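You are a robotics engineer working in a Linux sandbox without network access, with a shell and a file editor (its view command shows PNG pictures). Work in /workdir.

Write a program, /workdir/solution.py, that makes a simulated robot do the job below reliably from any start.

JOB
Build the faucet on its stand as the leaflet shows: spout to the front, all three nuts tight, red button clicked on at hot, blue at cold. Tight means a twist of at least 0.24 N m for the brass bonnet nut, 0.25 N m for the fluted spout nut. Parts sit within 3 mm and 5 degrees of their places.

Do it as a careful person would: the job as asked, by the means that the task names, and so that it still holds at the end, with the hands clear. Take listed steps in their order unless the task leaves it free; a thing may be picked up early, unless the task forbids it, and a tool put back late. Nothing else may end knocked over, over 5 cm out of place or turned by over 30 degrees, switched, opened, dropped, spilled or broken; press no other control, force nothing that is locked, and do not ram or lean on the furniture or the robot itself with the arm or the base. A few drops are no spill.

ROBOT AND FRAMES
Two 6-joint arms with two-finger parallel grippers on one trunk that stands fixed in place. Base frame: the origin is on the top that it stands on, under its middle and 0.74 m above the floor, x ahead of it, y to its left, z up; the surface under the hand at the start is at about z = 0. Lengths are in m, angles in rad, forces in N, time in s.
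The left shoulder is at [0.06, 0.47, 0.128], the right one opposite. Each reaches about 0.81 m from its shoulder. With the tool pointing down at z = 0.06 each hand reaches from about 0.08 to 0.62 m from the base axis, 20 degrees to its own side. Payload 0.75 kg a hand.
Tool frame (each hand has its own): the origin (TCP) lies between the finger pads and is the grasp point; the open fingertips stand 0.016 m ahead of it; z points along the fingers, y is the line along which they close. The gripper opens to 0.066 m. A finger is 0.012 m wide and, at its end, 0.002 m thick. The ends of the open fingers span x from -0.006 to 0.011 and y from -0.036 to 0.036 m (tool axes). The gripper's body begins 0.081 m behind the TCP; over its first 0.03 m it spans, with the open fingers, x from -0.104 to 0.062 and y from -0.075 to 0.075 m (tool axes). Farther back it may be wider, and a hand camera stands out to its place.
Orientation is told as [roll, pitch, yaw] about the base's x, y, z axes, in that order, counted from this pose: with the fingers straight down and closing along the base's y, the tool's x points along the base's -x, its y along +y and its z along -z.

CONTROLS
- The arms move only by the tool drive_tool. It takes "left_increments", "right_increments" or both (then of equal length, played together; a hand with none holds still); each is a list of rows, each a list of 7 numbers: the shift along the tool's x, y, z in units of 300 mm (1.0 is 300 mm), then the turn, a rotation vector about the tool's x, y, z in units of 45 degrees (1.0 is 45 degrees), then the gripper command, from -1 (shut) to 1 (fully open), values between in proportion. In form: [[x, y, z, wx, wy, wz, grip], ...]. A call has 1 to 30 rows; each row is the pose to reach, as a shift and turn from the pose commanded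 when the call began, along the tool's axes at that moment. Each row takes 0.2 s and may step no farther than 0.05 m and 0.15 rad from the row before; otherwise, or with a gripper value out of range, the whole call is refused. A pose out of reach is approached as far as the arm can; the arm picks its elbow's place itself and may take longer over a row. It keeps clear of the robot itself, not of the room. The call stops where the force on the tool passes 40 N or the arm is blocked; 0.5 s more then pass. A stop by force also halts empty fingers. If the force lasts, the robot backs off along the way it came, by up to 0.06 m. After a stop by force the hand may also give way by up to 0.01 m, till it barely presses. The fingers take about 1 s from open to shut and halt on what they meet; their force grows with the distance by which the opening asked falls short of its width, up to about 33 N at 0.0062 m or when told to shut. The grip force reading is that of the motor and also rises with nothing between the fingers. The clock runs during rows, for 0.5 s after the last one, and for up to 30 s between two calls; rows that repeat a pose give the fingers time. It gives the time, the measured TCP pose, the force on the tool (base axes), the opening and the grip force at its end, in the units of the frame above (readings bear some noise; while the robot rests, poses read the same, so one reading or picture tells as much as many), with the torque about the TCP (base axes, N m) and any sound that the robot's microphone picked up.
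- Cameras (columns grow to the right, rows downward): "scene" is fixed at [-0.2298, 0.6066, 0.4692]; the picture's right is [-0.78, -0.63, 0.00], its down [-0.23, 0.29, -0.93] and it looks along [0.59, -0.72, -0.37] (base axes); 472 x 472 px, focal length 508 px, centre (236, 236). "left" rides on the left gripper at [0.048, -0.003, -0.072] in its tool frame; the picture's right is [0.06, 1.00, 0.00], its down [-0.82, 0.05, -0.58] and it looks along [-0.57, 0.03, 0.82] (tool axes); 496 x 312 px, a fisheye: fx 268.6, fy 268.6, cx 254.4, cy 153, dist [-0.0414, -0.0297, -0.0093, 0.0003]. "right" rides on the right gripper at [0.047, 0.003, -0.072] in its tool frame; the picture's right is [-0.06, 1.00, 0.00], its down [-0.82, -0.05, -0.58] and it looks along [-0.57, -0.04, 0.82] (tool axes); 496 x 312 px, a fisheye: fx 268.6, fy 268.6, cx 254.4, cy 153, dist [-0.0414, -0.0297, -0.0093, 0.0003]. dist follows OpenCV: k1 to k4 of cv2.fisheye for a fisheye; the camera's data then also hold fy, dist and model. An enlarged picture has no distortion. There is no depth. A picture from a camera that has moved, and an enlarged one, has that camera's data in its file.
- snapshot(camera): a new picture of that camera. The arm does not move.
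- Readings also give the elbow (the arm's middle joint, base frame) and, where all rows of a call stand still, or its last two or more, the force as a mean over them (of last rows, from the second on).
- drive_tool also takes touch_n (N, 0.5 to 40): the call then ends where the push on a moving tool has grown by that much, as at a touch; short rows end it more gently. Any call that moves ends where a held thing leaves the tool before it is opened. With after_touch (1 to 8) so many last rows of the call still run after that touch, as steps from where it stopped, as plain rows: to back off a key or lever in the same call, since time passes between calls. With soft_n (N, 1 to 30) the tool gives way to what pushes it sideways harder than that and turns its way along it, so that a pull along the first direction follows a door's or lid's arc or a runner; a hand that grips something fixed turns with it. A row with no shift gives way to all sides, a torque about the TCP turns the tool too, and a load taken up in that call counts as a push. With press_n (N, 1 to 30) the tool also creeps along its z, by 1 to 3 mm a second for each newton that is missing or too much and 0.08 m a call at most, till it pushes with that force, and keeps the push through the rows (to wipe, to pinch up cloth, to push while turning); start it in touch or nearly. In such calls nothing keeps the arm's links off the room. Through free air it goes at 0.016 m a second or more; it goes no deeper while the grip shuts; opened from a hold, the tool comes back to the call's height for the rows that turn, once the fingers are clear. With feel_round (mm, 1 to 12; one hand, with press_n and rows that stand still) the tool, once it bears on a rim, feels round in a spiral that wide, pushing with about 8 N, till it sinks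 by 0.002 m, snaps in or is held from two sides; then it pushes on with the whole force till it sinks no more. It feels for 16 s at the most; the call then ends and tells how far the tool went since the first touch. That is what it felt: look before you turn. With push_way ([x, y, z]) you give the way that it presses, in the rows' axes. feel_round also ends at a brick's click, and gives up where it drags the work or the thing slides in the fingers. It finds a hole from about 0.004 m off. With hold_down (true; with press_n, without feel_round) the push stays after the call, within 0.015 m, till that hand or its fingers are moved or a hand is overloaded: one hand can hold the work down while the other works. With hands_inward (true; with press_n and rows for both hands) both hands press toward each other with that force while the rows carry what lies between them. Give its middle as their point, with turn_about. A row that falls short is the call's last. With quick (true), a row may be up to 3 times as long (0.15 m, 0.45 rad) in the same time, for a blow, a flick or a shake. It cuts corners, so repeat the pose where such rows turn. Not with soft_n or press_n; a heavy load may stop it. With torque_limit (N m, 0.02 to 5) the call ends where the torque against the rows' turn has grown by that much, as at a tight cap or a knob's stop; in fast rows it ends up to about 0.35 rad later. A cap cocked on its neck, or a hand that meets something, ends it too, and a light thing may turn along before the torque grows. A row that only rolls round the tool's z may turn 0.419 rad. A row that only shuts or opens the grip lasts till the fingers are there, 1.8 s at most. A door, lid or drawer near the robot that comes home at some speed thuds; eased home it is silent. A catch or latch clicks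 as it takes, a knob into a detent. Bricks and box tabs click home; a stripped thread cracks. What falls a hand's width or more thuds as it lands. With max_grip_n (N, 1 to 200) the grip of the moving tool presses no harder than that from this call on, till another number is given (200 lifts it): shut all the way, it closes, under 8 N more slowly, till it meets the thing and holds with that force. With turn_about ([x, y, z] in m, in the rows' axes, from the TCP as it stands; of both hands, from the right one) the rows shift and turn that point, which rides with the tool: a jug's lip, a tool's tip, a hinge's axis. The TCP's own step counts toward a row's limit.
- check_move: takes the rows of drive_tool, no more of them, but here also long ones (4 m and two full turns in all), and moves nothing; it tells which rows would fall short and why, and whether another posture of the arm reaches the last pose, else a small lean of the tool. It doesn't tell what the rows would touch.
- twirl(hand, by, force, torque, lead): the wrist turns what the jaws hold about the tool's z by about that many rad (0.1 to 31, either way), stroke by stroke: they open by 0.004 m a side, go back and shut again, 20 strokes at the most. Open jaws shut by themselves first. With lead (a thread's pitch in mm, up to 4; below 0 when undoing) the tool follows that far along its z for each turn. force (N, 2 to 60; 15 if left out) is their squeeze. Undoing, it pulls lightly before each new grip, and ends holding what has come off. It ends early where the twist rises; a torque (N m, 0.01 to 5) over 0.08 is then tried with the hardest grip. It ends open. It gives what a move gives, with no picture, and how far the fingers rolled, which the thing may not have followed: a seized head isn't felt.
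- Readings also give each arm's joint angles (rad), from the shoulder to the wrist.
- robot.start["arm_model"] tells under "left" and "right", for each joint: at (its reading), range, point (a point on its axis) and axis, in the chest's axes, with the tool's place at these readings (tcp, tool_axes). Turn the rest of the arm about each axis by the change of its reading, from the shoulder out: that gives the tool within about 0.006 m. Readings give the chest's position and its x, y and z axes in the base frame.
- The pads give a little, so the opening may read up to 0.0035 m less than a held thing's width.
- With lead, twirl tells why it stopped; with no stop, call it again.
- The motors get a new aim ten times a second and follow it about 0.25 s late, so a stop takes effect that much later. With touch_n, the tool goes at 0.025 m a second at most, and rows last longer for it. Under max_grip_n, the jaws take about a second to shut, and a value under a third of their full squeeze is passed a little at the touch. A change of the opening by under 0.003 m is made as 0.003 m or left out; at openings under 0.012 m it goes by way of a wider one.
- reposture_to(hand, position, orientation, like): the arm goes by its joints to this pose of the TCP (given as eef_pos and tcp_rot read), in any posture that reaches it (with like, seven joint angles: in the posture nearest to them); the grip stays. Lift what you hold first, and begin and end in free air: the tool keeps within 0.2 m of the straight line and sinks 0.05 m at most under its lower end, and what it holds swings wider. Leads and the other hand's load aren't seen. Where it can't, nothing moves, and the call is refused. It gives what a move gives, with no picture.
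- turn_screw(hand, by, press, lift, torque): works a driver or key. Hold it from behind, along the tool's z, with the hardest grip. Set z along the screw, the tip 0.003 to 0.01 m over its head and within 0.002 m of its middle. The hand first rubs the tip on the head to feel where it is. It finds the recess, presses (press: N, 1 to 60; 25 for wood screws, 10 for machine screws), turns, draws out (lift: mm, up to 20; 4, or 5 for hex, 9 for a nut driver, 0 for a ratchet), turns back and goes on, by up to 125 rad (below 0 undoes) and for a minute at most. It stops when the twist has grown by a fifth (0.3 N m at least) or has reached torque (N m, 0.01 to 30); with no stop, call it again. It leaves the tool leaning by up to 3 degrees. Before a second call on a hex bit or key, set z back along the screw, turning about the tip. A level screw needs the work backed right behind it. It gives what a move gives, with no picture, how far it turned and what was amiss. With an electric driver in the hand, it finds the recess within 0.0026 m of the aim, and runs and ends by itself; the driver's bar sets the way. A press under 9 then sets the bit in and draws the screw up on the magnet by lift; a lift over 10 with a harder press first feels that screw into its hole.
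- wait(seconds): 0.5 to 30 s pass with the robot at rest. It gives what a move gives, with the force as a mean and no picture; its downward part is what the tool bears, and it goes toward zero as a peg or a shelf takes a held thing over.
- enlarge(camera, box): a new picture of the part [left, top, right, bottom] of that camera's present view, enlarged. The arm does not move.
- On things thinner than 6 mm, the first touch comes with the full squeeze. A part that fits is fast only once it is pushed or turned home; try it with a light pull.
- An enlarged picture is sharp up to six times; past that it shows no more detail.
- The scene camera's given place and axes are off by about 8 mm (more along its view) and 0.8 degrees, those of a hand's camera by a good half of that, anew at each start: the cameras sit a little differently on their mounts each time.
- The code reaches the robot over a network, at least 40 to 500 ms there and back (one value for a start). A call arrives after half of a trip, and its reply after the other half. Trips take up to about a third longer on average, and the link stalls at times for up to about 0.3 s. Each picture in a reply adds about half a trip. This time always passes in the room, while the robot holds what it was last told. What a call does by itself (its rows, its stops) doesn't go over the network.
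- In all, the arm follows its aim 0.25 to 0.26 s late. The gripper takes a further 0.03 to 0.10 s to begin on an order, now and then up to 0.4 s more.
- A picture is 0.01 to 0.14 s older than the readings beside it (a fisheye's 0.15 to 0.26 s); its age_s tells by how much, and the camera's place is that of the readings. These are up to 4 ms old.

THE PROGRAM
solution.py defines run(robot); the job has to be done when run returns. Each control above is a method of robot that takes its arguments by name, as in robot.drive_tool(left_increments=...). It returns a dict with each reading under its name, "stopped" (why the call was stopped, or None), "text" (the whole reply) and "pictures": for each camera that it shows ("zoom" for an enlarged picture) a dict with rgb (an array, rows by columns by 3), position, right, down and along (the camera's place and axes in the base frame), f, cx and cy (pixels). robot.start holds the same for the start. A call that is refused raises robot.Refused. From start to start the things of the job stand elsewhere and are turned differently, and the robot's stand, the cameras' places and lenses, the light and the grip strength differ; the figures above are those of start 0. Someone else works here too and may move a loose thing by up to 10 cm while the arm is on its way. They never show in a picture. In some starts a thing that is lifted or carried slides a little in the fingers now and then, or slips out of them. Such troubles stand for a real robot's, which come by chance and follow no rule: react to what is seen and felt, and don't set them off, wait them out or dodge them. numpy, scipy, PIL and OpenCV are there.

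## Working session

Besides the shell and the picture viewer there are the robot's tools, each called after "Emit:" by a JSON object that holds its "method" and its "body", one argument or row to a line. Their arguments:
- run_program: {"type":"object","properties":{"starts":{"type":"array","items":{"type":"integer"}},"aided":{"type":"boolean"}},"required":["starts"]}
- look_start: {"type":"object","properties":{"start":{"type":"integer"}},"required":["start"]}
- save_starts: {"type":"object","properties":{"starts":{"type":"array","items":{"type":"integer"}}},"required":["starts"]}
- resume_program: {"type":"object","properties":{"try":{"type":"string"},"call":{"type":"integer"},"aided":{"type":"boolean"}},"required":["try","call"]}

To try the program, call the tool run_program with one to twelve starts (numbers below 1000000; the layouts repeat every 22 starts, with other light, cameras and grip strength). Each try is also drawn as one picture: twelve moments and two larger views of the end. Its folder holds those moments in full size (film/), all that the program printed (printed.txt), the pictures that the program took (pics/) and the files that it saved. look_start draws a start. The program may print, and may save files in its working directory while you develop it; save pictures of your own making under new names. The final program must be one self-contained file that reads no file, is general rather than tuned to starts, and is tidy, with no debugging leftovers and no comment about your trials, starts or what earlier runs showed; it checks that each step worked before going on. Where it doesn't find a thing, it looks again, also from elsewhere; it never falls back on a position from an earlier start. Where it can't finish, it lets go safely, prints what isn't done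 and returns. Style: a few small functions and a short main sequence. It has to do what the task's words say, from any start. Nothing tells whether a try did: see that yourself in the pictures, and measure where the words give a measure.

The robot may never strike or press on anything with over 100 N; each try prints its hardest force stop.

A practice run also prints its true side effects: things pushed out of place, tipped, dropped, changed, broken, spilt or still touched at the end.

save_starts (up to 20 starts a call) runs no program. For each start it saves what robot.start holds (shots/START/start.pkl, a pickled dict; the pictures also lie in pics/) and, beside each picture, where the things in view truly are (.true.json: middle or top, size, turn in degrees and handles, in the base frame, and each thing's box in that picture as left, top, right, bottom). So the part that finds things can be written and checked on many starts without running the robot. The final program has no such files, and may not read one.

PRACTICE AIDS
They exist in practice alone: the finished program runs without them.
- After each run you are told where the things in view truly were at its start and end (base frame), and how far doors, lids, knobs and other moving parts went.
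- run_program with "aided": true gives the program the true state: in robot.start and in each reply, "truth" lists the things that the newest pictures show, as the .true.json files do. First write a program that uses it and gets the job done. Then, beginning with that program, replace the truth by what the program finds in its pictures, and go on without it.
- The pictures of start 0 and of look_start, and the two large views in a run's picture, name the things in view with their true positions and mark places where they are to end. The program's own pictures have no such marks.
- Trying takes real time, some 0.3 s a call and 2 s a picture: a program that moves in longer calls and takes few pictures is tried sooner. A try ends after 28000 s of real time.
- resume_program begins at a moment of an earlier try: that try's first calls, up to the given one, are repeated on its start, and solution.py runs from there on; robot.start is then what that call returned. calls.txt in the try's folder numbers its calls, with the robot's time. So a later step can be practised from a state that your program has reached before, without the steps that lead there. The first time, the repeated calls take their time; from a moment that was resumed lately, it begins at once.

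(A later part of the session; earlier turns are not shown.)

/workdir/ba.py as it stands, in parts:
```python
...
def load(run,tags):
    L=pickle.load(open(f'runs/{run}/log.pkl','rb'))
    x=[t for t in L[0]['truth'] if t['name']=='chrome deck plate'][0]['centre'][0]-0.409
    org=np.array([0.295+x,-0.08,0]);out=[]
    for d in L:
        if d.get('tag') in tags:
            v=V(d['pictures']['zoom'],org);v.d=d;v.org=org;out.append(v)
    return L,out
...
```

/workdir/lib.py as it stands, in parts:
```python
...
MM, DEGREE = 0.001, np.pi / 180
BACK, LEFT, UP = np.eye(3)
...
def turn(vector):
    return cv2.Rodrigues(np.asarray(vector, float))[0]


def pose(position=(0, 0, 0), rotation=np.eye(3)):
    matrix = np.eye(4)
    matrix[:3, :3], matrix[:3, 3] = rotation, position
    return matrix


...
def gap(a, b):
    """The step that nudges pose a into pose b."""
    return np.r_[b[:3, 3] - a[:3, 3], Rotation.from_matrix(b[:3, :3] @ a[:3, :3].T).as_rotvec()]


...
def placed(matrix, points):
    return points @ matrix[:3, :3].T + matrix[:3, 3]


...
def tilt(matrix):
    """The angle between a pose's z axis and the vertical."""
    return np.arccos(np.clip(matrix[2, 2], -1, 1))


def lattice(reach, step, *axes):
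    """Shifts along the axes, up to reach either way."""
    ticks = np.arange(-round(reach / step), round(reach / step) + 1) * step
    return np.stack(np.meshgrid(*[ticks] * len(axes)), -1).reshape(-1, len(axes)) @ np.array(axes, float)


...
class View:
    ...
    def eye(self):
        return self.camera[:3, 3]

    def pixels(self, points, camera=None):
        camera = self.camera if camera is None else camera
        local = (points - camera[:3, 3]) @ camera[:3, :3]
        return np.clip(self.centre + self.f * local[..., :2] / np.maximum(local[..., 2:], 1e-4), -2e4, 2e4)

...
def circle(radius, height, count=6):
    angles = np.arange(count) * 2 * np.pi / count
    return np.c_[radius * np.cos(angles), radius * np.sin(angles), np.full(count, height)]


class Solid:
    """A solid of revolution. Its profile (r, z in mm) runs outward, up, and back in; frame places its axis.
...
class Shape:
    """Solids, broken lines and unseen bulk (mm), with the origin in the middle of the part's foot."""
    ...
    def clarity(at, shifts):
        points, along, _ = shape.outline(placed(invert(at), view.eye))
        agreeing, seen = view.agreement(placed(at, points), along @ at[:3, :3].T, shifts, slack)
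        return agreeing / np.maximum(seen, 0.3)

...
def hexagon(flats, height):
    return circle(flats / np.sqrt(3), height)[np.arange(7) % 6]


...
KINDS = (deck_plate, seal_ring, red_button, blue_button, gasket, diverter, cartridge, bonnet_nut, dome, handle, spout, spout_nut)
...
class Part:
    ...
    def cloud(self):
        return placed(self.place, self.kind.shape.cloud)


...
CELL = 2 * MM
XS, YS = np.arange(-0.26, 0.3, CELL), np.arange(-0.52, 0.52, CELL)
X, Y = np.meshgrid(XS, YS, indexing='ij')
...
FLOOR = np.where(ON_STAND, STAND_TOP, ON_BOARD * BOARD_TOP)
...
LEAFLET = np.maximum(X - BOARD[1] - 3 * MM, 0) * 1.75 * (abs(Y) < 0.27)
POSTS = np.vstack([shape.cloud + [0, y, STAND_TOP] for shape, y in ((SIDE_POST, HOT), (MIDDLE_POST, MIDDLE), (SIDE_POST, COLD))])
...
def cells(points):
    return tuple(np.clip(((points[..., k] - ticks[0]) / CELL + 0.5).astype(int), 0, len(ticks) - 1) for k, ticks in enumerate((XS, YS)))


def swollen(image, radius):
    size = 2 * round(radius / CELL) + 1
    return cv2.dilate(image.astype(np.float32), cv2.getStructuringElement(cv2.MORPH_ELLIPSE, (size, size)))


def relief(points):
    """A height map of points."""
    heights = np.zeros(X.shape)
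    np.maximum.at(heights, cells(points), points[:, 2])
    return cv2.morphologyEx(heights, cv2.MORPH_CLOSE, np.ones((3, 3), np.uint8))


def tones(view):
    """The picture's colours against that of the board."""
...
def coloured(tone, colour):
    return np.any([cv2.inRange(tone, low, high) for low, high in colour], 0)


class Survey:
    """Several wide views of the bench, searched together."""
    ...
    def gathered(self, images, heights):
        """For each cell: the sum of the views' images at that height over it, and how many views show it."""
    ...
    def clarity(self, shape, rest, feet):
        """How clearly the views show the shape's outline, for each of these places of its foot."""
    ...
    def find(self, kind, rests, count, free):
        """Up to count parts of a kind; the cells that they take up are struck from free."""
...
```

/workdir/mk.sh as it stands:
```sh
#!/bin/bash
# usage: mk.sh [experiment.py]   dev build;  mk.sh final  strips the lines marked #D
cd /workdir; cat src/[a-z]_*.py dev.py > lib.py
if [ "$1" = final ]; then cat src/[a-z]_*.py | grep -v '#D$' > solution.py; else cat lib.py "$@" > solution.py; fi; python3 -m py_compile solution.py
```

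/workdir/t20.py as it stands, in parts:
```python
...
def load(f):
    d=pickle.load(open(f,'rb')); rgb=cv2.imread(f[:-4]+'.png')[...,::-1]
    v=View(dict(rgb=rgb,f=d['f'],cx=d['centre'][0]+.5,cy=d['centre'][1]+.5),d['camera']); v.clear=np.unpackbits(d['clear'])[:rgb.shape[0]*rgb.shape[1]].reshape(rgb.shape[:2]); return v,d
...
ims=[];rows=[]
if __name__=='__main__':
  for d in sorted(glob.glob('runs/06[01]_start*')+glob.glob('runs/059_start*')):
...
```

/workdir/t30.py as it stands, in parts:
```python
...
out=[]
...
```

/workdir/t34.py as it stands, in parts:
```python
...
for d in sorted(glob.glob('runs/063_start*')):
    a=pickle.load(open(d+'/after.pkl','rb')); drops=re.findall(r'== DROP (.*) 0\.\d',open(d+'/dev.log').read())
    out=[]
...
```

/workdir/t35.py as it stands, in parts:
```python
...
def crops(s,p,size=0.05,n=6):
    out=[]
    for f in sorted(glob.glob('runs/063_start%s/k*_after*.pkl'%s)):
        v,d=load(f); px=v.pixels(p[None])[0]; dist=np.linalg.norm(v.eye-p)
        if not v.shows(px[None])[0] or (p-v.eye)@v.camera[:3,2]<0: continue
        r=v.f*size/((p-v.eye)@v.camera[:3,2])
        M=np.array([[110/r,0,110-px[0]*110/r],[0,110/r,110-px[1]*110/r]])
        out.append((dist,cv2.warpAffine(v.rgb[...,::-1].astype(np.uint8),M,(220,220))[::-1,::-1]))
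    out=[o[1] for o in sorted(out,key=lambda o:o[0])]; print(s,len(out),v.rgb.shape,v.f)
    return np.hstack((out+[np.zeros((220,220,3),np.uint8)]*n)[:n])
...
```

View /workdir/v/a.png

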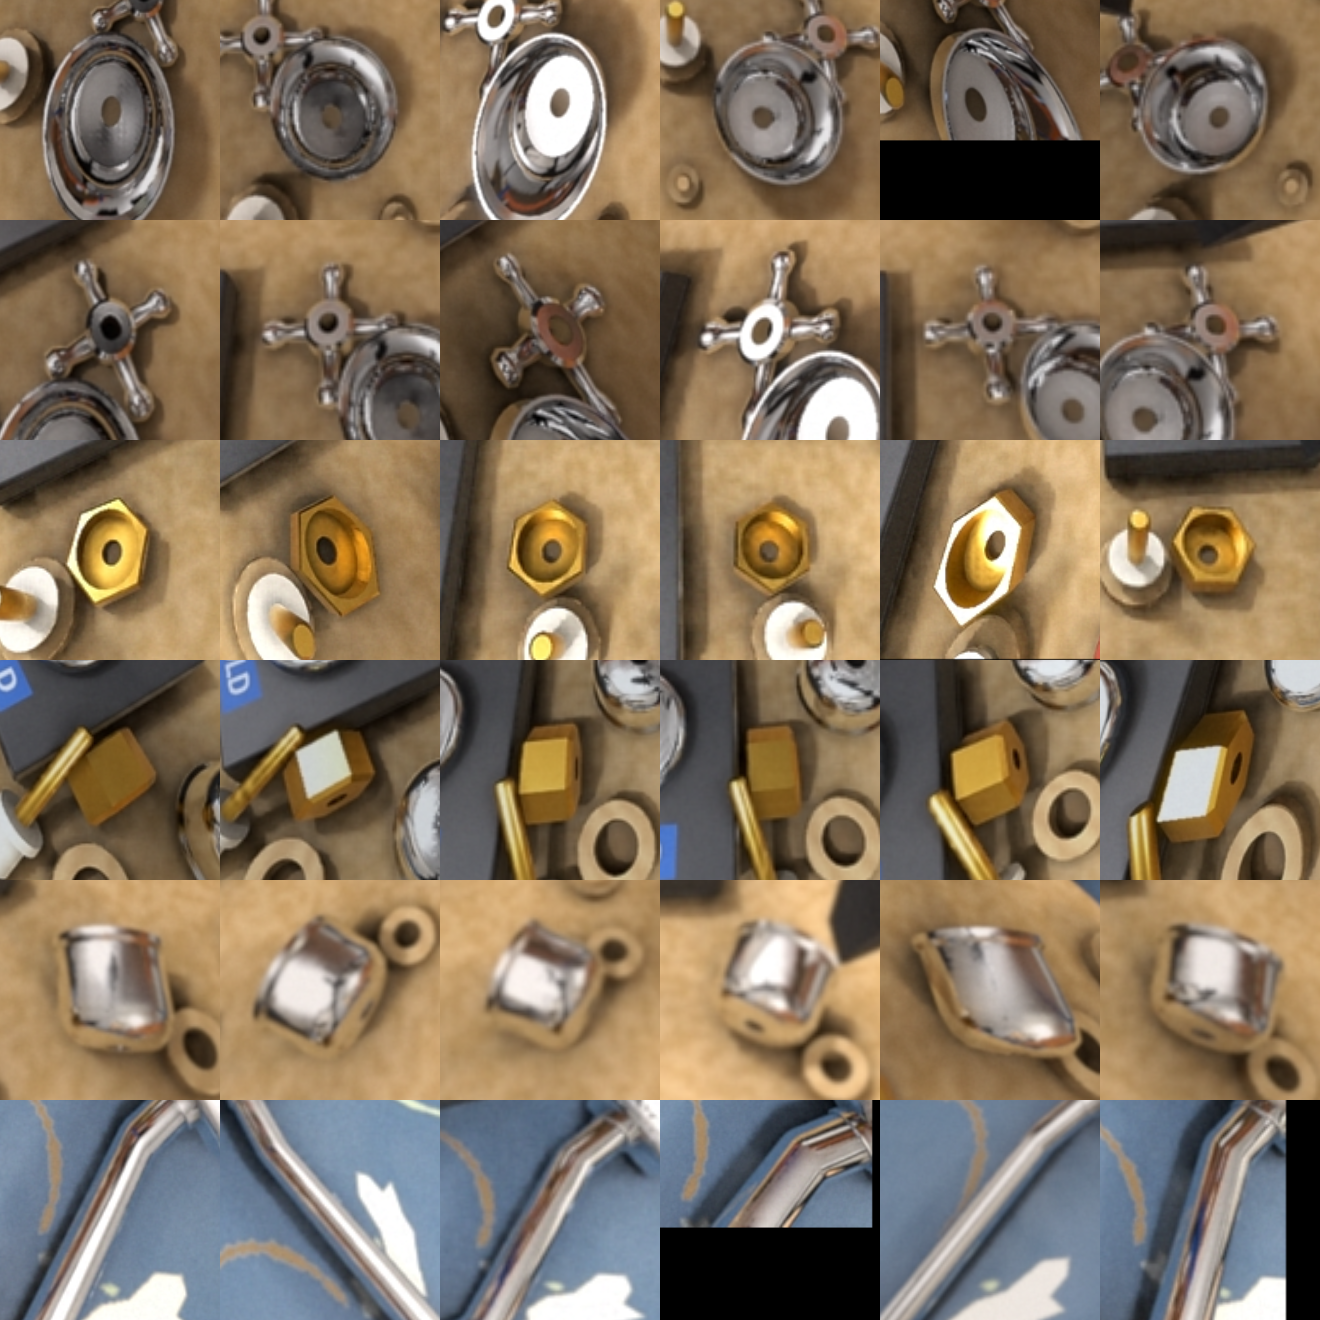

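```bash
cd /workdir && cat > t36.py <<'E'
# first-pass finder on the after views, against the truth
import sys,glob,time,pickle; import lib; from lib import *
from t20 import load
Survey.__init__=lib._init; Survey.clutter=lib._clutter
NAME={'chrome deck plate':deck_plate,'spout seal ring':seal_ring,'red index button':red_button,'blue index button':blue_button,'fiber gasket':gasket,'spray diverter':diverter,'valve cartridge':cartridge,'brass bonnet nut':bonnet_nut,'chrome dome':dome,'cross handle':handle,'swing spout':spout}
def scene(s,tag='after0'):
    d='runs/063_start%s'%s; a=pickle.load(open(d+'/after.pkl','rb'))
    views=[load(f)[0] for f in sorted(glob.glob(d+'/k*_%s*.pkl'%tag))]
    T=[(NAME[t['name']],(np.array(t['centre'])-[a['x0'],-.08,0]),t['tilt']) for t in a['things']]
    kinds={k.name:k for k in KINDS}
    return views,T,[Part(kinds[n],p) for n,p in a['fitted']]
def mid(part):
    c=part.kind.shape.cloud; return placed(part.place,(c.min(0)+c.max(0))/2)
def judge(part,T):
    c=[t for t in T if t[0] is part.kind]
    if not c: return '?'
    t=min(c,key=lambda t:np.linalg.norm(t[1]-mid(part))); e=np.linalg.norm(t[1]-mid(part))/MM; dt=abs(t[2]-np.degrees(tilt(part.place)))
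    if part.kind in (gasket,seal_ring): dt=min(dt,abs(180-t[2]-np.degrees(tilt(part.place))))
    return 'ok' if e<4 and dt<10 else 'BAD(e%.0f t%d/%.0f)'%(e,t[2],np.degrees(tilt(part.place)))
if __name__=='__main__':
  for s in sys.argv[1:]:
    views,T,fitted=scene(s); seen=Survey(views); loose=[]; out=[]; t0=time.time()
    free=(LEAFLET==0)&(swollen(relief(POSTS),2*MM)==0)
    for kind in KINDS:
        missing=kind.count-sum(p.kind is kind for p in fitted)
        parts=seen.find(kind,kind.rests,missing,free) if missing else []
        loose+=parts
        out+=['%s %s'%(kind.name,judge(p,T)) for p in parts if judge(p,T) not in ('ok','?')]+['-'+kind.name]*(missing-len(parts))
    pickle.dump([(p.kind.name,p.place) for p in loose],open('/tmp/first%s.pkl'%s,'wb'))
    print(s,'%.0fs'%(time.time()-t0),'; '.join(out),flush=True)
E
./mk.sh; (python3 t36.py 58 59 60 61 62 63 > /tmp/o0 & python3 t36.py 64 66 67 68 69 70 > /tmp/o1; wait); cat /tmp/o0 /tmp/o1
```

```text
58 20s -cartridge; -handle; -spout nut
59 19s gasket BAD(e2 t40/0); bonnet nut BAD(e1 t180/0); spout BAD(e19 t90/7); -spout nut
60 28s -gasket; -cartridge; handle BAD(e0 t180/0)
61 26s -seal ring; -seal ring; -gasket; -gasket; -cartridge; bonnet nut BAD(e6 t24/0); -dome; handle BAD(e1 t180/0)
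62 27s -gasket; -dome; spout BAD(e335 t107/15)
63 31s -cartridge; dome BAD(e6 t180/0)
64 26s -red button; -cartridge; bonnet nut BAD(e1 t180/0); dome BAD(e141 t90/0); -handle; spout BAD(e6 t3/7); -spout nut
66 28s gasket BAD(e6 t0/0); -cartridge; -bonnet nut; -handle
67 29s -gasket; -cartridge; bonnet nut BAD(e5 t24/0); dome BAD(e6 t180/0); -handle
68 27s red button BAD(e1 t180/0); -bonnet nut; -dome; spout BAD(e19 t90/15)
69 25s -gasket; cartridge BAD(e4 t20/0); dome BAD(e144 t0/0); handle BAD(e1 t180/0); -spout nut
70 21s -cartridge; handle BAD(e5 t160/11)
```

```bash
cd /workdir && cat > t37.py <<'E'
# general finder
from t36 import *
from scipy.ndimage import gaussian_filter, maximum_filter
BONNET2 = Shape(Solid((13, 0), (16, 0), (16, 20), (14.4, 22), (4.7, 22), (4.7, 18.5), (13, 18.5), plain=(1, 2, 3, 6)),
               wires=[hexagon(32, 0), hexagon(32, 20), hexagon(29.2, 22), *zip(hexagon(32, 0)[1:], hexagon(32, 20)[1:])])
DOME2 = Shape(Solid((23.5, 0), (26.3, 0), (26.3, 2), (24.2, 4), (23.8, 24), (22.7, 30), (19.5, 34.2), (15, 36.5), (4.9, 38), (4.9, 33), (16, 33),(21,26),
                   smooth=(4, 5, 6, 7), plain=[11]))
SH={bonnet_nut:BONNET2,dome:DOME2}
SPINS={bonnet_nut:(0,30),handle:(0,22,45,67)}
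def tumbles(step,spins,most=180):
    return [turn(yaw*UP)@turn(pitch*DEGREE*LEFT)@turn(spin*DEGREE*UP) for pitch in np.arange(0,most+1,step)
            for yaw in np.linspace(0,2*np.pi,int(360*np.sin(pitch*DEGREE)/step)+1,endpoint=False) for spin in spins]
def lumps(self,kind,heights,n=6):
    images,levels=[coloured(tone,kind.colour) for tone in self.tones],np.arange(2,90,4)*MM
    volume=np.zeros((*X.shape,len(levels)),np.float32)
    for k,z in enumerate(levels):
        votes,voters=self.gathered(images,np.full(X.shape,z))
        volume[...,k]=(votes/(voters+1))**2*(z>heights)
    r=0.6*np.ptp(kind.shape.cloud[:,0])/2
    volume=gaussian_filter(volume,[r/CELL,r/CELL,r/(8*MM)])
    peaks=np.argwhere((volume==maximum_filter(volume,(11,11,7)))&(volume>0))
    peaks=sorted(peaks,key=lambda p:-volume[tuple(p)])[:n]
    return [(np.array([XS[i],YS[j],levels[k]]),volume[i,j,k]) for i,j,k in peaks]
def best_near(self,shape,core,middle,axes,shifts):
    feet=middle-axes@core+shifts; c=self.clarity(shape,pose(rotation=axes),feet); k=c.argmax()
    return c[k],middle+shifts[k],axes
def polish(self,shape,core,s):
    for size in (2,2,1,1,0.5):
        s=max((best_near(self,shape,core,s[1],turn(v*size*1.2*MM/np.linalg.norm(shape.cloud-core,axis=1).max())@s[2],lattice(size*MM,size*MM,BACK,LEFT,UP)) for v in [0*UP,*np.eye(3),*-np.eye(3)]),key=lambda s:s[0])
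    return s
def search(self,kind,seed):
    shape=SH.get(kind,kind.shape); core=shape.cloud.mean(0) if kind is not cartridge else 16*MM*UP
    W=tumbles(10 if kind is cartridge else 18,SPINS.get(kind,(0,)),90 if kind in (gasket,seal_ring,handle) else 180)
    S=sorted((best_near(self,shape,core,seed,axes,lattice(9*MM,3*MM,BACK,LEFT,UP)) for axes in W),key=lambda s:-s[0])
    P=[polish(self,shape,core,s) for s in S[:4]]
    return [(c,Part(kind,pose(m-a@core,a))) for c,m,a in sorted(P,key=lambda s:-s[0])]
CASES={58:[cartridge,handle],59:[gasket,bonnet_nut],60:[cartridge,handle],61:[seal_ring,gasket,bonnet_nut,dome],62:[gasket,dome],63:[cartridge,dome],64:[handle,dome,bonnet_nut],66:[gasket,cartridge,bonnet_nut,handle],67:[gasket,cartridge,bonnet_nut,dome,handle],68:[red_button,bonnet_nut,dome],69:[gasket,cartridge,dome],70:[cartridge,handle]}
if __name__=='__main__':
  kinds={k.name:k for k in KINDS}
  for s in map(int,sys.argv[1:]):
    views,T,fitted=scene(s); seen=Survey(views); loose=[Part(kinds[n],p) for n,p in pickle.load(open('/tmp/first%s.pkl'%s,'rb'))]
    for kind in CASES[s]:
        t0=time.time()
        known=[p for p in loose if p.kind is not kind and judge(p,T)[:3]!='BAD']+fitted
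        heights=np.maximum.reduce([FLOOR,LEAFLET+(LEAFLET>0),swollen(relief(np.vstack([POSTS,*[p.cloud() for p in known]])),2*MM)])
        L=lumps(seen,kind,heights); out=[]
        for seed,v in L:
            c,p=search(seen,kind,seed)[0]
            d=min([np.linalg.norm(t[1]-seed) for t in T if t[0] is kind] or [9])/MM
            out.append((c,'%.2f %s%s[v%.2f d%.0f]'%(c,judge(p,T) if d<30 else 'x','' if d>30 else ' t%.0f'%np.degrees(tilt(p.place)),v,d)))
        print(s,kind.name,[t[2] for t in T if t[0] is kind],'%.0fs'%(time.time()-t0),'; '.join(o[1] for o in sorted(out,reverse=True)[:4]),flush=True)
E
(timeout 570 python3 t37.py 58 59 60 61 62 63 70 > /tmp/o0 & timeout 570 python3 t37.py 64 66 67 68 69 > /tmp/o1; wait); cat /tmp/o0 /tmp/o1
```

```text
58 cartridge [48, 0] 11s 0.28 x[v0.51 d48]; 0.28 x[v0.47 d123]; 0.22 x[v0.47 d267]; 0.22 x[v0.42 d250]
58 handle [46, 0] 11s 0.25 x[v0.41 d278]; 0.25 x[v0.38 d121]; 0.21 x[v0.37 d259]; 0.21 x[v0.35 d178]
59 gasket [0, 40] 4s 0.60 ok t3[v0.29 d1]; 0.54 x[v0.02 d123]; 0.52 ok t41[v0.25 d2]; 0.43 x[v0.00 d352]
59 bonnet nut [180, 0] 7s 0.48 ok t8[v0.37 d4]; 0.36 x[v0.33 d216]; 0.35 x[v0.41 d273]; 0.32 x[v0.45 d256]
60 cartridge [0, 81] 10s 0.29 x[v0.59 d107]; 0.29 x[v0.51 d304]; 0.29 x[v0.51 d260]; 0.25 x[v0.54 d102]
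60 handle [180, 0] 9s 0.27 x[v0.39 d263]; 0.27 x[v0.43 d241]; 0.23 x[v0.40 d164]; 0.22 x[v0.47 d291]
61 seal ring [143, 0] 4s 0.35 x[v0.32 d159]; 0.31 ok t28[v0.30 d4]; 0.30 x[v0.26 d136]; 0.27 x[v0.27 d393]
61 gasket [60, 0] 3s 0.56 ok t3[v0.23 d8]; 0.51 x[v0.03 d146]; 0.43 ok t65[v0.02 d8]; 0.42 x[v0.01 d349]
61 bonnet nut [24, 0] 9s 0.46 ok t1[v0.43 d3]; 0.43 ok t22[v0.40 d4]; 0.37 x[v0.39 d272]; 0.33 x[v0.38 d295]
61 dome [0, 180] 7s 0.45 x[v0.50 d246]; 0.45 BAD(e27 t180/13) t13[v0.47 d23]; 0.44 x[v0.50 d225]; 0.40 x[v0.46 d151]
62 gasket [37, 0] 4s 0.62 ok t3[v0.33 d1]; 0.55 x[v0.02 d152]; 0.46 x[v0.01 d367]; 0.39 x[v0.01 d350]
62 dome [90, 0] 7s 0.47 x[v0.50 d218]; 0.46 x[v0.50 d227]; 0.35 x[v0.43 d160]; 0.35 BAD(e3 t90/21) t21[v0.42 d6]
63 cartridge [0, 81] 11s 0.33 x[v0.54 d97]; 0.26 x[v0.46 d243]; 0.26 x[v0.53 d205]; 0.24 x[v0.53 d251]
63 dome [180, 0] 7s 0.53 ok t179[v0.43 d15]; 0.51 x[v0.51 d213]; 0.44 x[v0.49 d201]; 0.41 x[v0.43 d129]
70 cartridge [101, 0] 11s 0.31 x[v0.53 d48]; 0.30 x[v0.49 d123]; 0.26 x[v0.54 d263]; 0.24 x[v0.43 d242]
70 handle [160, 0] 11s 0.27 x[v0.37 d120]; 0.27 x[v0.44 d282]; 0.25 x[v0.38 d195]; 0.25 x[v0.42 d154]
64 handle [31, 0] 11s 0.24 x[v0.45 d214]; 0.24 x[v0.36 d232]; 0.23 x[v0.46 d285]; 0.22 x[v0.43 d100]
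64 dome [0, 90] 6s 0.52 x[v0.50 d203]; 0.44 x[v0.50 d196]; 0.39 x[v0.48 d102]; 0.36 x[v0.44 d133]
64 bonnet nut [0, 180] 8s 0.49 ok t5[v0.38 d3]; 0.45 ok t179[v0.33 d4]; 0.39 x[v0.42 d231]; 0.38 x[v0.34 d296]
66 gasket [0, 0] 4s 0.60 ok t2[v0.35 d1]; 0.55 x[v0.01 d171]; 0.51 ok t6[v0.29 d6]; 0.38 x[v0.01 d338]
66 cartridge [9, 65] 10s 0.30 x[v0.52 d65]; 0.28 x[v0.48 d153]; 0.28 x[v0.58 d250]; 0.23 x[v0.51 d251]
66 bonnet nut [0, 90] 8s 0.52 ok t3[v0.44 d3]; 0.45 ok t90[v0.38 d4]; 0.38 x[v0.45 d224]; 0.31 x[v0.45 d179]
66 handle [123, 0] 8s 0.26 x[v0.44 d212]; 0.25 x[v0.39 d107]; 0.25 x[v0.47 d281]; 0.25 x[v0.37 d233]
67 gasket [0, 141] 3s 0.59 ok t6[v0.31 d1]; 0.55 x[v0.02 d141]; 0.44 x[v0.01 d353]; 0.39 x[v0.01 d346]
67 cartridge [56, 0] 11s 0.31 x[v0.52 d48]; 0.29 x[v0.57 d233]; 0.29 x[v0.51 d262]; 0.29 x[v0.58 d257]
67 bonnet nut [24, 0] 9s 0.49 ok t1[v0.36 d3]; 0.39 ok t24[v0.46 d3]; 0.39 x[v0.40 d258]; 0.38 x[v0.44 d318]
67 dome [180, 0] 7s 0.49 x[v0.52 d218]; 0.45 x[v0.51 d219]; 0.41 BAD(e7 t0/19) t19[v0.45 d12]; 0.31 x[v0.45 d107]
67 handle [13, 68] 10s 0.27 x[v0.46 d295]; 0.25 x[v0.38 d117]; 0.23 x[v0.47 d223]; 0.22 x[v0.40 d242]
68 red button [180] 4s 0.60 BAD(e2 t180/161) t161[v0.30 d5]; 0.48 x[v0.08 d56]; 0.44 x[v0.00 d78]; 0.37 x[v0.00 d54]
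68 bonnet nut [0, 90] 9s 0.50 ok t3[v0.44 d3]; 0.46 ok t91[v0.40 d6]; 0.36 x[v0.42 d256]; 0.29 x[v0.40 d181]
68 dome [0, 90] 7s 0.46 x[v0.52 d199]; 0.46 x[v0.51 d190]; 0.39 x[v0.45 d95]; 0.31 BAD(e11 t90/40) t40[v0.44 d12]
69 gasket [0, 59] 4s 0.60 ok t6[v0.33 d1]; 0.42 ok t56[v0.14 d4]; 0.39 x[v0.02 d331]; 0.37 x[v0.02 d346]
69 cartridge [0, 20] 11s 0.34 x[v0.53 d120]; 0.32 x[v0.48 d197]; 0.25 x[v0.48 d194]; 0.23 x[v0.51 d242]
69 dome [0, 0] 7s 0.50 x[v0.49 d166]; 0.45 x[v0.48 d210]; 0.35 ok t1[v0.49 d17]; 0.33 x[v0.51 d168]
```

```bash
cd /workdir && cat > t38.py <<'E'
# seeds by change detection
from t37 import *
def olds(s): return [load(f)[0] for f in sorted(glob.glob('runs/063_start%s/k*_wide.pkl'%s))[:14]]
def changes(self,old):
    out=[]
    for view,tone in zip(self.views,self.tones):
        before=min(old,key=lambda o:np.linalg.norm(gap(o.camera,view.camera)))
        corners=view.eye*[1,1,0]+circle(0.05,0.02,4)
        H=cv2.getPerspectiveTransform(*(v.pixels(corners).astype(np.float32) for v in (before,view)))
        was=cv2.warpPerspective(tones(before),H,tone.shape[1::-1])
        out.append(np.linalg.norm(cv2.GaussianBlur(tone-was,None,1.0)*[1,1,0.5],axis=2))
    return out
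def lumps(self,kind,heights,changed,n=5):
    images,levels=[coloured(tone,kind.colour)&(c>18) for tone,c in zip(self.tones,changed)],np.arange(2,90,4)*MM
    volume=np.zeros((*X.shape,len(levels)),np.float32)
    for k,z in enumerate(levels):
        votes,voters=self.gathered(images,np.full(X.shape,z))
        volume[...,k]=(votes/(voters+1))**2*(z>heights)
    r=0.5*np.ptp(kind.shape.cloud[:,0])/2
    volume=gaussian_filter(volume,[r/CELL,r/CELL,r/(6*MM)])
    peaks=np.argwhere((volume==maximum_filter(volume,(11,11,7)))&(volume>0))
    peaks=sorted(peaks,key=lambda p:-volume[tuple(p)])[:n]
    return [(np.array([XS[i],YS[j],levels[k]]),volume[i,j,k]) for i,j,k in peaks]
if __name__=='__main__':
  kinds={k.name:k for k in KINDS}
  for s in map(int,sys.argv[1:]):
    views,T,fitted=scene(s); seen=Survey(views); loose=[Part(kinds[n],p) for n,p in pickle.load(open('/tmp/first%s.pkl'%s,'rb'))]
    changed=changes(seen,olds(s))
    if s==67: cv2.imwrite('v/a.png',np.vstack([np.hstack([views[k].rgb[::-1,::-1,::-1] for k in (0,1,7)]),np.hstack([np.dstack([np.clip(changed[k]*7,0,255)]*3)[::-1,::-1] for k in (0,1,7)])]))
    for kind in CASES[s]:
        known=[p for p in loose if p.kind is not kind and judge(p,T)[:3]!='BAD']+fitted
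        heights=np.maximum.reduce([FLOOR,LEAFLET+(LEAFLET>0),swollen(relief(np.vstack([POSTS,*[p.cloud() for p in known]])),2*MM)])
        out=[]
        for seed,v in lumps(seen,kind,heights,changed):
            t=min([t for t in T if t[0] is kind],key=lambda t:np.linalg.norm(t[1]-seed)); d=np.linalg.norm(t[1]-seed)/MM
            out.append('%.2f %s'%(v,'t%d d%s'%(t[2],((seed-t[1])/MM).round()) if d<35 else 'x%s'%(seed/MM).round()))
        print(s,kind.name,[t[2] for t in T if t[0] is kind],'; '.join(out).replace('. ',' ').replace('.]',']').replace('  ',' '),flush=True)
E
(timeout 570 python3 t38.py 58 59 60 61 62 63 70 > /tmp/o0 & timeout 570 python3 t38.py 64 66 67 68 69 > /tmp/o1; wait); cat /tmp/o0 /tmp/o1
```

```text
58 cartridge [48, 0] 0.28 x[-16 -62 70]; 0.23 t48 d[11 -3 -3]; 0.22 x[ 10 188 54]; 0.17 x[-22 86 62]; 0.16 x[-22 32 62]
58 handle [46, 0] 0.20 t46 d[22 -3 4]; 0.20 x[ 12 184 62]; 0.17 x[-10 82 74]; 0.16 x[ 0 -70 78]; 0.12 x[  8 -122  70]
59 gasket [0, 40] 0.29 t40 d[-1 -3 1]; 0.02 x[ -50 -234  86]; 0.00 x[ -2 -288  86]; 0.00 x[  0 -110  86]; 0.00 t0 d[-5 -6 4]
59 bonnet nut [180, 0] 0.34 t180 d[-1 4 -1]; 0.13 x[-132 -32  34]; 0.13 x[-14 -74 86]; 0.10 x[14 76 86]; 0.09 x[14 54 66]
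60 cartridge [0, 81] 0.46 t81 d[-13 -13  0]; 0.33 x[-16 -72 74]; 0.22 x[ -18 -116  66]; 0.20 x[-22 88 62]; 0.16 x[ 84 -170  46]
60 handle [180, 0] 0.24 x[-10 -82 86]; 0.18 x[ 154 -142  26]; 0.17 x[-10 82 74]; 0.17 t180 d[-2 0 4]; 0.13 x[ 88 -170  50]
61 seal ring [143, 0] 0.21 t143 d[-3 10 3]; 0.15 x[-20 -28 86]; 0.14 x[ 70 -42 26]; 0.08 x[ 12 -132  50]; 0.06 x[ 14 -224  46]
61 gasket [60, 0] 0.26 t0 d[ 0 -7 6]; 0.03 x[ 82 164 30]; 0.01 t60 d[-3 4 6]; 0.01 x[64 58 86]; 0.00 x[ 62 230 86]
61 bonnet nut [24, 0] 0.46 t24 d[ 3 -2 2]; 0.18 x[-2 94 86]; 0.15 x[-12 -82 86]; 0.08 x[  2 -240  58]; 0.08 x[-12 -38 62]
61 dome [0, 180] 0.49 t180 d[-4 -2 23]; 0.30 x[ -2 100 86]; 0.25 x[ -4 -80 86]; 0.19 x[ 80 -40 38]; 0.10 x[18 6 86]
62 gasket [37, 0] 0.02 t37 d[-7 2 6]; 0.01 x[ 66 -44 46]; 0.00 x[ 48 -74 78]; 0.00 x[ 84 -14 18]; 0.00 x[ 30 252 22]
62 dome [90, 0] 0.44 t90 d[-4 4 1]; 0.43 x[-110 -56  26]; 0.21 x[ -8 -76 74]; 0.17 x[-16 86 70]; 0.17 x[ -8 -124  70]
63 cartridge [0, 81] 0.44 t81 d[-19 -7  0]; 0.24 x[-18 -62 66]; 0.23 x[-14 -76 86]; 0.21 x[ -18 -118  66]; 0.20 x[-22 94 66]
63 dome [180, 0] 0.42 t180 d[-2 -7 11]; 0.26 x[ -10 -178  26]; 0.22 x[ 10 -68 70]; 0.20 x[-16 84 70]; 0.19 x[ -8 -124  70]
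70 cartridge [101, 0] 0.26 t101 d[ 12 -23  9]; 0.23 x[ 12 186 54]; 0.21 x[-16 -70 78]; 0.20 x[-18 82 62]; 0.18 x[ -18 -118  66]
70 handle [160, 0] 0.20 x[ 18 184 62]; 0.19 t160 d[ 1 0 -3]; 0.19 x[ 4 -72 74]; 0.16 x[-12 86 74]; 0.14 x[  2 -122  70]
64 handle [31, 0] 0.38 x[ 74 -224  38]; 0.26 x[-6 96 86]; 0.21 x[ -8 -78 78]; 0.17 t31 d[1 2 4]; 0.12 x[118 -84 34]
64 dome [0, 90] 0.45 t90 d[ 0 -2 1]; 0.31 x[-6 96 86]; 0.24 x[-10 -78 78]; 0.22 x[-16 182 30]; 0.16 x[ -6 -124  70]
64 bonnet nut [0, 180] 0.35 t180 d[ 1 -6 -1]; 0.20 x[-14 -80 86]; 0.18 x[ 0 92 86]; 0.16 x[-10 72 70]; 0.12 x[ -16 -118  66]
66 gasket [0, 0] 0.32 t0 d[0 6 4]; 0.00 x[138 -32 22]; 0.00 x[116 -80 70]
66 cartridge [9, 65] 0.41 t65 d[-20 -6 -4]; 0.24 x[-14 -70 78]; 0.20 x[-20 84 62]; 0.16 x[-20 36 66]; 0.15 x[ -18 -114  66]
66 bonnet nut [0, 90] 0.45 t90 d[-3 -2 2]; 0.22 x[ -68 -166  30]; 0.13 x[-14 -76 82]; 0.10 x[-20 38 66]; 0.09 x[-12 -36 62]
66 handle [123, 0] 0.22 t123 d[0 2 5]; 0.20 x[ -2 -78 86]; 0.16 x[ -68 -166  26]; 0.15 x[-10 84 74]; 0.14 x[  4 -120  70]
67 gasket [0, 141] 0.10 t141 d[-4 -2 2]; 0.00 t0 d[-5 2 0]; 0.00 t0 d[ 1 4 20]; 0.00 x[-36 256 62]; 0.00 x[ 84 260 38]
67 cartridge [56, 0] 0.27 x[-14 -76 86]; 0.24 x[-20 86 66]; 0.22 t56 d[-10 -16 -3]; 0.19 x[ -18 -116  66]; 0.15 x[-22 36 66]
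67 bonnet nut [24, 0] 0.51 t24 d[-1 -2 2]; 0.15 x[-14 -78 86]; 0.11 x[ -16 -120  70]; 0.10 x[-14 -38 66]; 0.09 x[-24 96 66]
67 dome [180, 0] 0.36 t180 d[-3 9 19]; 0.26 x[ -8 -82 86]; 0.25 x[ -2 -188  38]; 0.23 x[ 80 -156  50]; 0.21 x[-16 84 70]
67 handle [13, 68] 0.30 x[ 18 232 46]; 0.23 x[ -8 -82 86]; 0.19 t68 d[ 1 -1 4]; 0.18 x[-14 86 74]; 0.17 x[ 80 -156  50]
68 red button [180] 0.33 t180 d[2 1 5]; 0.00 x[-56 110 14]
68 bonnet nut [0, 90] 0.47 t90 d[1 0 6]; 0.24 x[ 66 -208  46]; 0.16 x[-124 -20  34]; 0.12 x[-16 -84 78]; 0.10 x[ -16 -120  66]
68 dome [0, 90] 0.51 t90 d[2 4 9]; 0.44 x[-122 -20  30]; 0.26 x[-10 -82 86]; 0.19 x[ -6 -126  70]; 0.15 x[-14 84 70]
69 gasket [0, 59] 0.17 t59 d[ 2 -2 3]; 0.01 x[ -48 -202  86]; 0.01 x[ 28 168 30]; 0.00 x[ -4 -252  86]; 0.00 x[22 78 86]
69 cartridge [0, 20] 0.37 t20 d[ -6 -8 -11]; 0.20 x[-16 -74 86]; 0.18 t20 d[12 28 9]; 0.14 x[-22 102 66]; 0.11 x[-18 -34 62]
69 dome [0, 0] 0.37 t0 d[ 5 2 11]; 0.17 x[-16 86 70]; 0.12 x[124 -46 38]; 0.12 x[ 12 -204  26]; 0.08 x[-22  0 82][ WARN:0@13.383] global loadsave.cpp:1063 imwrite_ Unsupported depth image for selected encoder is fallbacked to CV_8U.
```

View /workdir/v/a.png

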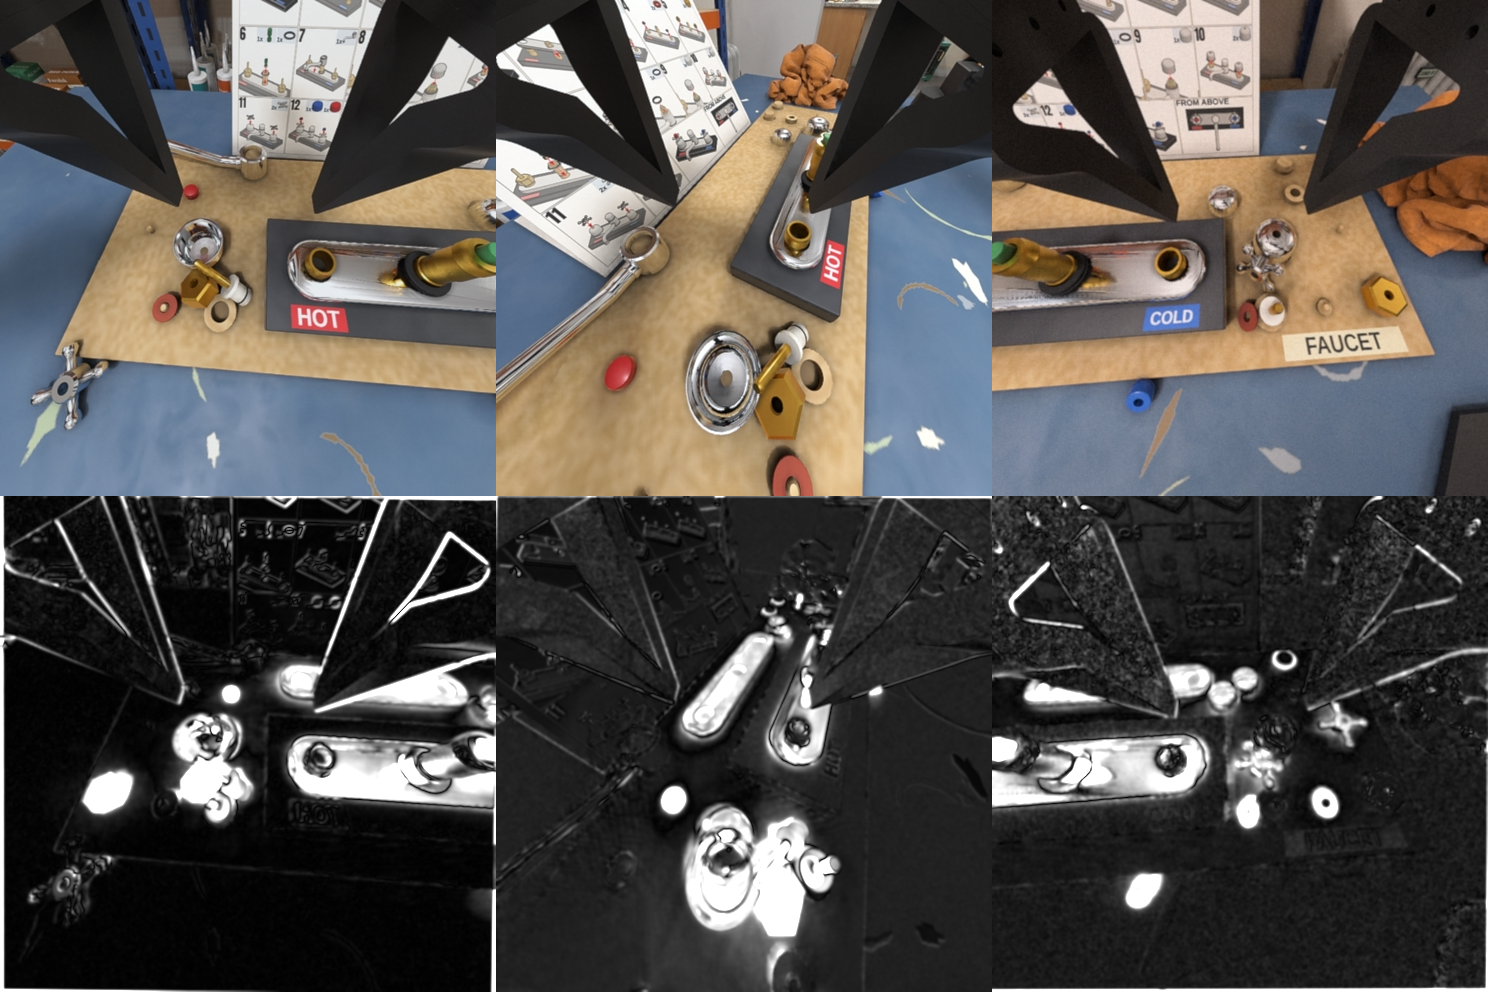

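```bash
cd /workdir && cat > t39.py <<'E'
# change seeds + supported poses
from t38 import *
import t38
XY=lattice(14*MM,2*MM,BACK,LEFT)
def polish(self,shape,core,s):
    for size in (2,2,1,1,0.5):
        s=max((best_near(self,shape,core,s[1],turn(v*size*1.2*MM/np.linalg.norm(shape.cloud-core,axis=1).max())@s[2],lattice(size*MM,size*MM,BACK,LEFT,UP)) for v in [0*UP,*np.eye(3),*-np.eye(3)]),key=lambda s:s[0])
    return s
def search(self,kind,seed,support):
    shape=SH.get(kind,kind.shape); core=shape.cloud.mean(0) if kind is not cartridge else 16*MM*UP
    W=tumbles(9 if kind is cartridge else 15,SPINS.get(kind,(0,)),90 if kind in (gasket,seal_ring,handle) else 180)
    S=[]; seed=seed*[1,1,0]; cloud=shape.cloud[::len(shape.cloud)//200+1]
    for axes in W:
        points=(cloud-core)@axes.T+seed
        z=(support[cells(points+XY[:,None])]-points[:,2]).max(1)
        S.append(best_near(self,shape,core,seed,axes,np.vstack([XY+(z[:,None]+h*MM)*UP for h in (0,4,8)])))
    S=sorted(S,key=lambda s:-s[0])
    P=[polish(self,shape,core,s) for s in S[:6]]
    return [(c,Part(kind,pose(m-a@core,a))) for c,m,a in sorted(P,key=lambda s:-s[0])]
if __name__=='__main__':
  kinds={k.name:k for k in KINDS}
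  for s in map(int,sys.argv[1:]):
    views,T,fitted=scene(s); seen=Survey(views); loose=[Part(kinds[n],p) for n,p in pickle.load(open('/tmp/first%s.pkl'%s,'rb'))]
    changed=changes(seen,olds(s))
    for kind in CASES[s]:
        t0=time.time()
        known=[p for p in loose if p.kind is not kind and judge(p,T)[:3]!='BAD']+fitted
        heights=np.maximum.reduce([FLOOR,LEAFLET+(LEAFLET>0),swollen(relief(np.vstack([POSTS,*[p.cloud() for p in known]])),2*MM)])
        support=np.maximum(FLOOR,relief(fitted[0].cloud())-2*MM)
        out=[]
        for seed,v in lumps(seen,kind,heights,changed,4):
            R=search(seen,kind,seed,support); c,p=R[0]
            d=min([np.linalg.norm(t[1]-mid(p)) for t in T if t[0] is kind] or [9])/MM
            out.append((c,'%.2f %s[v%.2f]'%(c,judge(p,T)+' t%.0f'%np.degrees(tilt(p.place)) if d<30 else 'x%s'%(mid(p)/MM).round().astype(int),v)))
        print(s,kind.name,[t[2] for t in T if t[0] is kind],'%.0fs'%(time.time()-t0),'; '.join(o[1] for o in sorted(out,reverse=True)[:3]),flush=True)
E
(timeout 570 python3 t39.py 58 59 60 61 62 63 70 > /tmp/o0 & timeout 570 python3 t39.py 64 66 67 68 69 > /tmp/o1; wait); cat /tmp/o0 /tmp/o1
```

```text
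58 cartridge [48, 0] 16s 0.41 ok t46[v0.23]; 0.27 x[-17 -54  60][v0.28]; 0.26 x[-39  59  56][v0.17]
58 handle [46, 0] 20s 0.24 x[-20  75  87][v0.17]; 0.23 x[ 17 -55  81][v0.16]; 0.15 x[-32 149  83][v0.20]
59 gasket [0, 40] 5s 0.52 ok t42[v0.29]; 0.42 x[ -12 -101   60][v0.00]; 0.30 x[ -60 -227   24][v0.02]
59 bonnet nut [180, 0] 15s 0.42 ok t179[v0.34]; 0.42 x[-133  -34   27][v0.13]; 0.33 x[ 1 94 68][v0.10]
60 cartridge [0, 81] 15s 0.40 ok t82[v0.46]; 0.33 x[  4 -85  66][v0.22]; 0.24 x[-34  59  66][v0.20]
60 handle [180, 0] 17s 0.35 BAD(e2 t180/1) t1[v0.17]; 0.26 x[-20 -84  71][v0.24]; 0.25 x[-20  73  72][v0.17]
61 seal ring [143, 0] 5s 0.40 x[ 57 -56  43][v0.14]; 0.38 x[-50  58  66][v0.21]; 0.36 x[   3 -132   71][v0.08]
61 gasket [60, 0] 5s 0.53 x[62 75 29][v0.01]; 0.50 x[ 80 163  17][v0.03]; 0.50 BAD(e1 t0/10) t10[v0.26]
61 bonnet nut [24, 0] 15s 0.43 ok t23[v0.46]; 0.35 x[  -4 -102   61][v0.15]; 0.29 x[  -4 -229   20][v0.08]
61 dome [0, 180] 14s 0.55 ok t179[v0.49]; 0.36 x[ 92 -44  33][v0.19]; 0.36 x[ -9 -97  67][v0.25]
62 gasket [37, 0] 5s 0.56 x[ 53 -34  68][v0.01]; 0.51 x[ 65 -94  20][v0.00]; 0.45 BAD(e29 t37/25) t25[v0.02]
62 dome [90, 0] 14s 0.40 x[-4 98 78][v0.17]; 0.37 x[ -4 -96  78][v0.21]; 0.35 BAD(e3 t90/19) t19[v0.44]
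63 cartridge [0, 81] 16s 0.38 ok t79[v0.44]; 0.35 x[ -1 -86  61][v0.21]; 0.26 x[  5 -63  60][v0.23]
63 dome [180, 0] 13s 0.54 ok t179[v0.42]; 0.39 x[-5 97 77][v0.20]; 0.34 x[ -5 -61  74][v0.22]
70 cartridge [101, 0] 17s 0.38 ok t100[v0.26]; 0.27 x[-34  69  72][v0.20]; 0.24 x[ 31 171  38][v0.23]
70 handle [160, 0] 18s 0.29 BAD(e0 t160/17) t17[v0.19]; 0.27 x[-21  84  94][v0.16]; 0.22 x[ 23 -86  78][v0.19]
64 handle [31, 0] 18s 0.25 ok t31[v0.17]; 0.24 x[-22 -88  71][v0.21]; 0.23 x[-26 102  83][v0.26]
64 dome [0, 90] 14s 0.39 x[-5 97 75][v0.31]; 0.33 x[ -9 -96  67][v0.24]; 0.31 BAD(e11 t90/38) t38[v0.45]
64 bonnet nut [0, 180] 15s 0.45 ok t177[v0.35]; 0.38 x[-32 -99  75][v0.20]; 0.29 x[ -2 104  69][v0.18]
66 gasket [0, 0] 4s 0.51 ok t7[v0.32]; 0.43 x[134 -93  17][v0.00]; 0.38 x[154 -43  29][v0.00]
66 cartridge [9, 65] 14s 0.40 ok t61[v0.41]; 0.25 x[-18  45 103][v0.16]; 0.24 x[-34  59  63][v0.20]
66 bonnet nut [0, 90] 14s 0.45 ok t90[v0.45]; 0.32 x[-1 52 64][v0.10]; 0.27 x[ -56 -148   70][v0.22]
66 handle [123, 0] 16s 0.25 x[-22 100  83][v0.15]; 0.23 BAD(e0 t123/57) t57[v0.22]; 0.20 x[ -60 -148   61][v0.16]
67 gasket [0, 141] 5s 0.60 ok t4[v0.00]; 0.60 ok t4[v0.00]; 0.60 ok t4[v0.00]
67 cartridge [56, 0] 16s 0.38 ok t56[v0.22]; 0.33 x[ -1 -82  63][v0.19]; 0.26 x[  4 -68  65][v0.27]
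67 bonnet nut [24, 0] 15s 0.39 ok t27[v0.51]; 0.32 x[ -33 -110   78][v0.11]; 0.30 x[  2 -88  65][v0.15]
67 dome [180, 0] 16s 0.48 ok t180[v0.36]; 0.40 x[  -5 -103   67][v0.26]; 0.33 BAD(e13 t0/37) t37[v0.25]
67 handle [13, 68] 16s 0.23 x[-24  97  82][v0.18]; 0.23 x[ -25 -100   72][v0.23]; 0.20 ok t71[v0.19]
68 red button [180] 4s 0.60 BAD(e1 t180/165) t165[v0.33]; 0.44 x[-42  98  49][v0.00]
68 bonnet nut [0, 90] 17s 0.46 ok t91[v0.47]; 0.39 x[-119  -30   21][v0.16]; 0.31 x[  3 -99  59][v0.12]
68 dome [0, 90] 13s 0.46 x[  -1 -110   72][v0.19]; 0.40 x[-118  -28   22][v0.44]; 0.37 x[ -5 -97  74][v0.26]
69 gasket [0, 59] 5s 0.54 x[ -45 -198   25][v0.01]; 0.42 ok t57[v0.17]; 0.38 x[ 37 161  15][v0.01]
69 cartridge [0, 20] 16s 0.42 ok t18[v0.37]; 0.30 x[-38  93  53][v0.14]; 0.27 x[ 10 -92  86][v0.18]
69 dome [0, 0] 10s 0.48 x[136 -34  45][v0.12]; 0.37 x[-6 96 75][v0.17]; 0.35 ok t1[v0.37]
```

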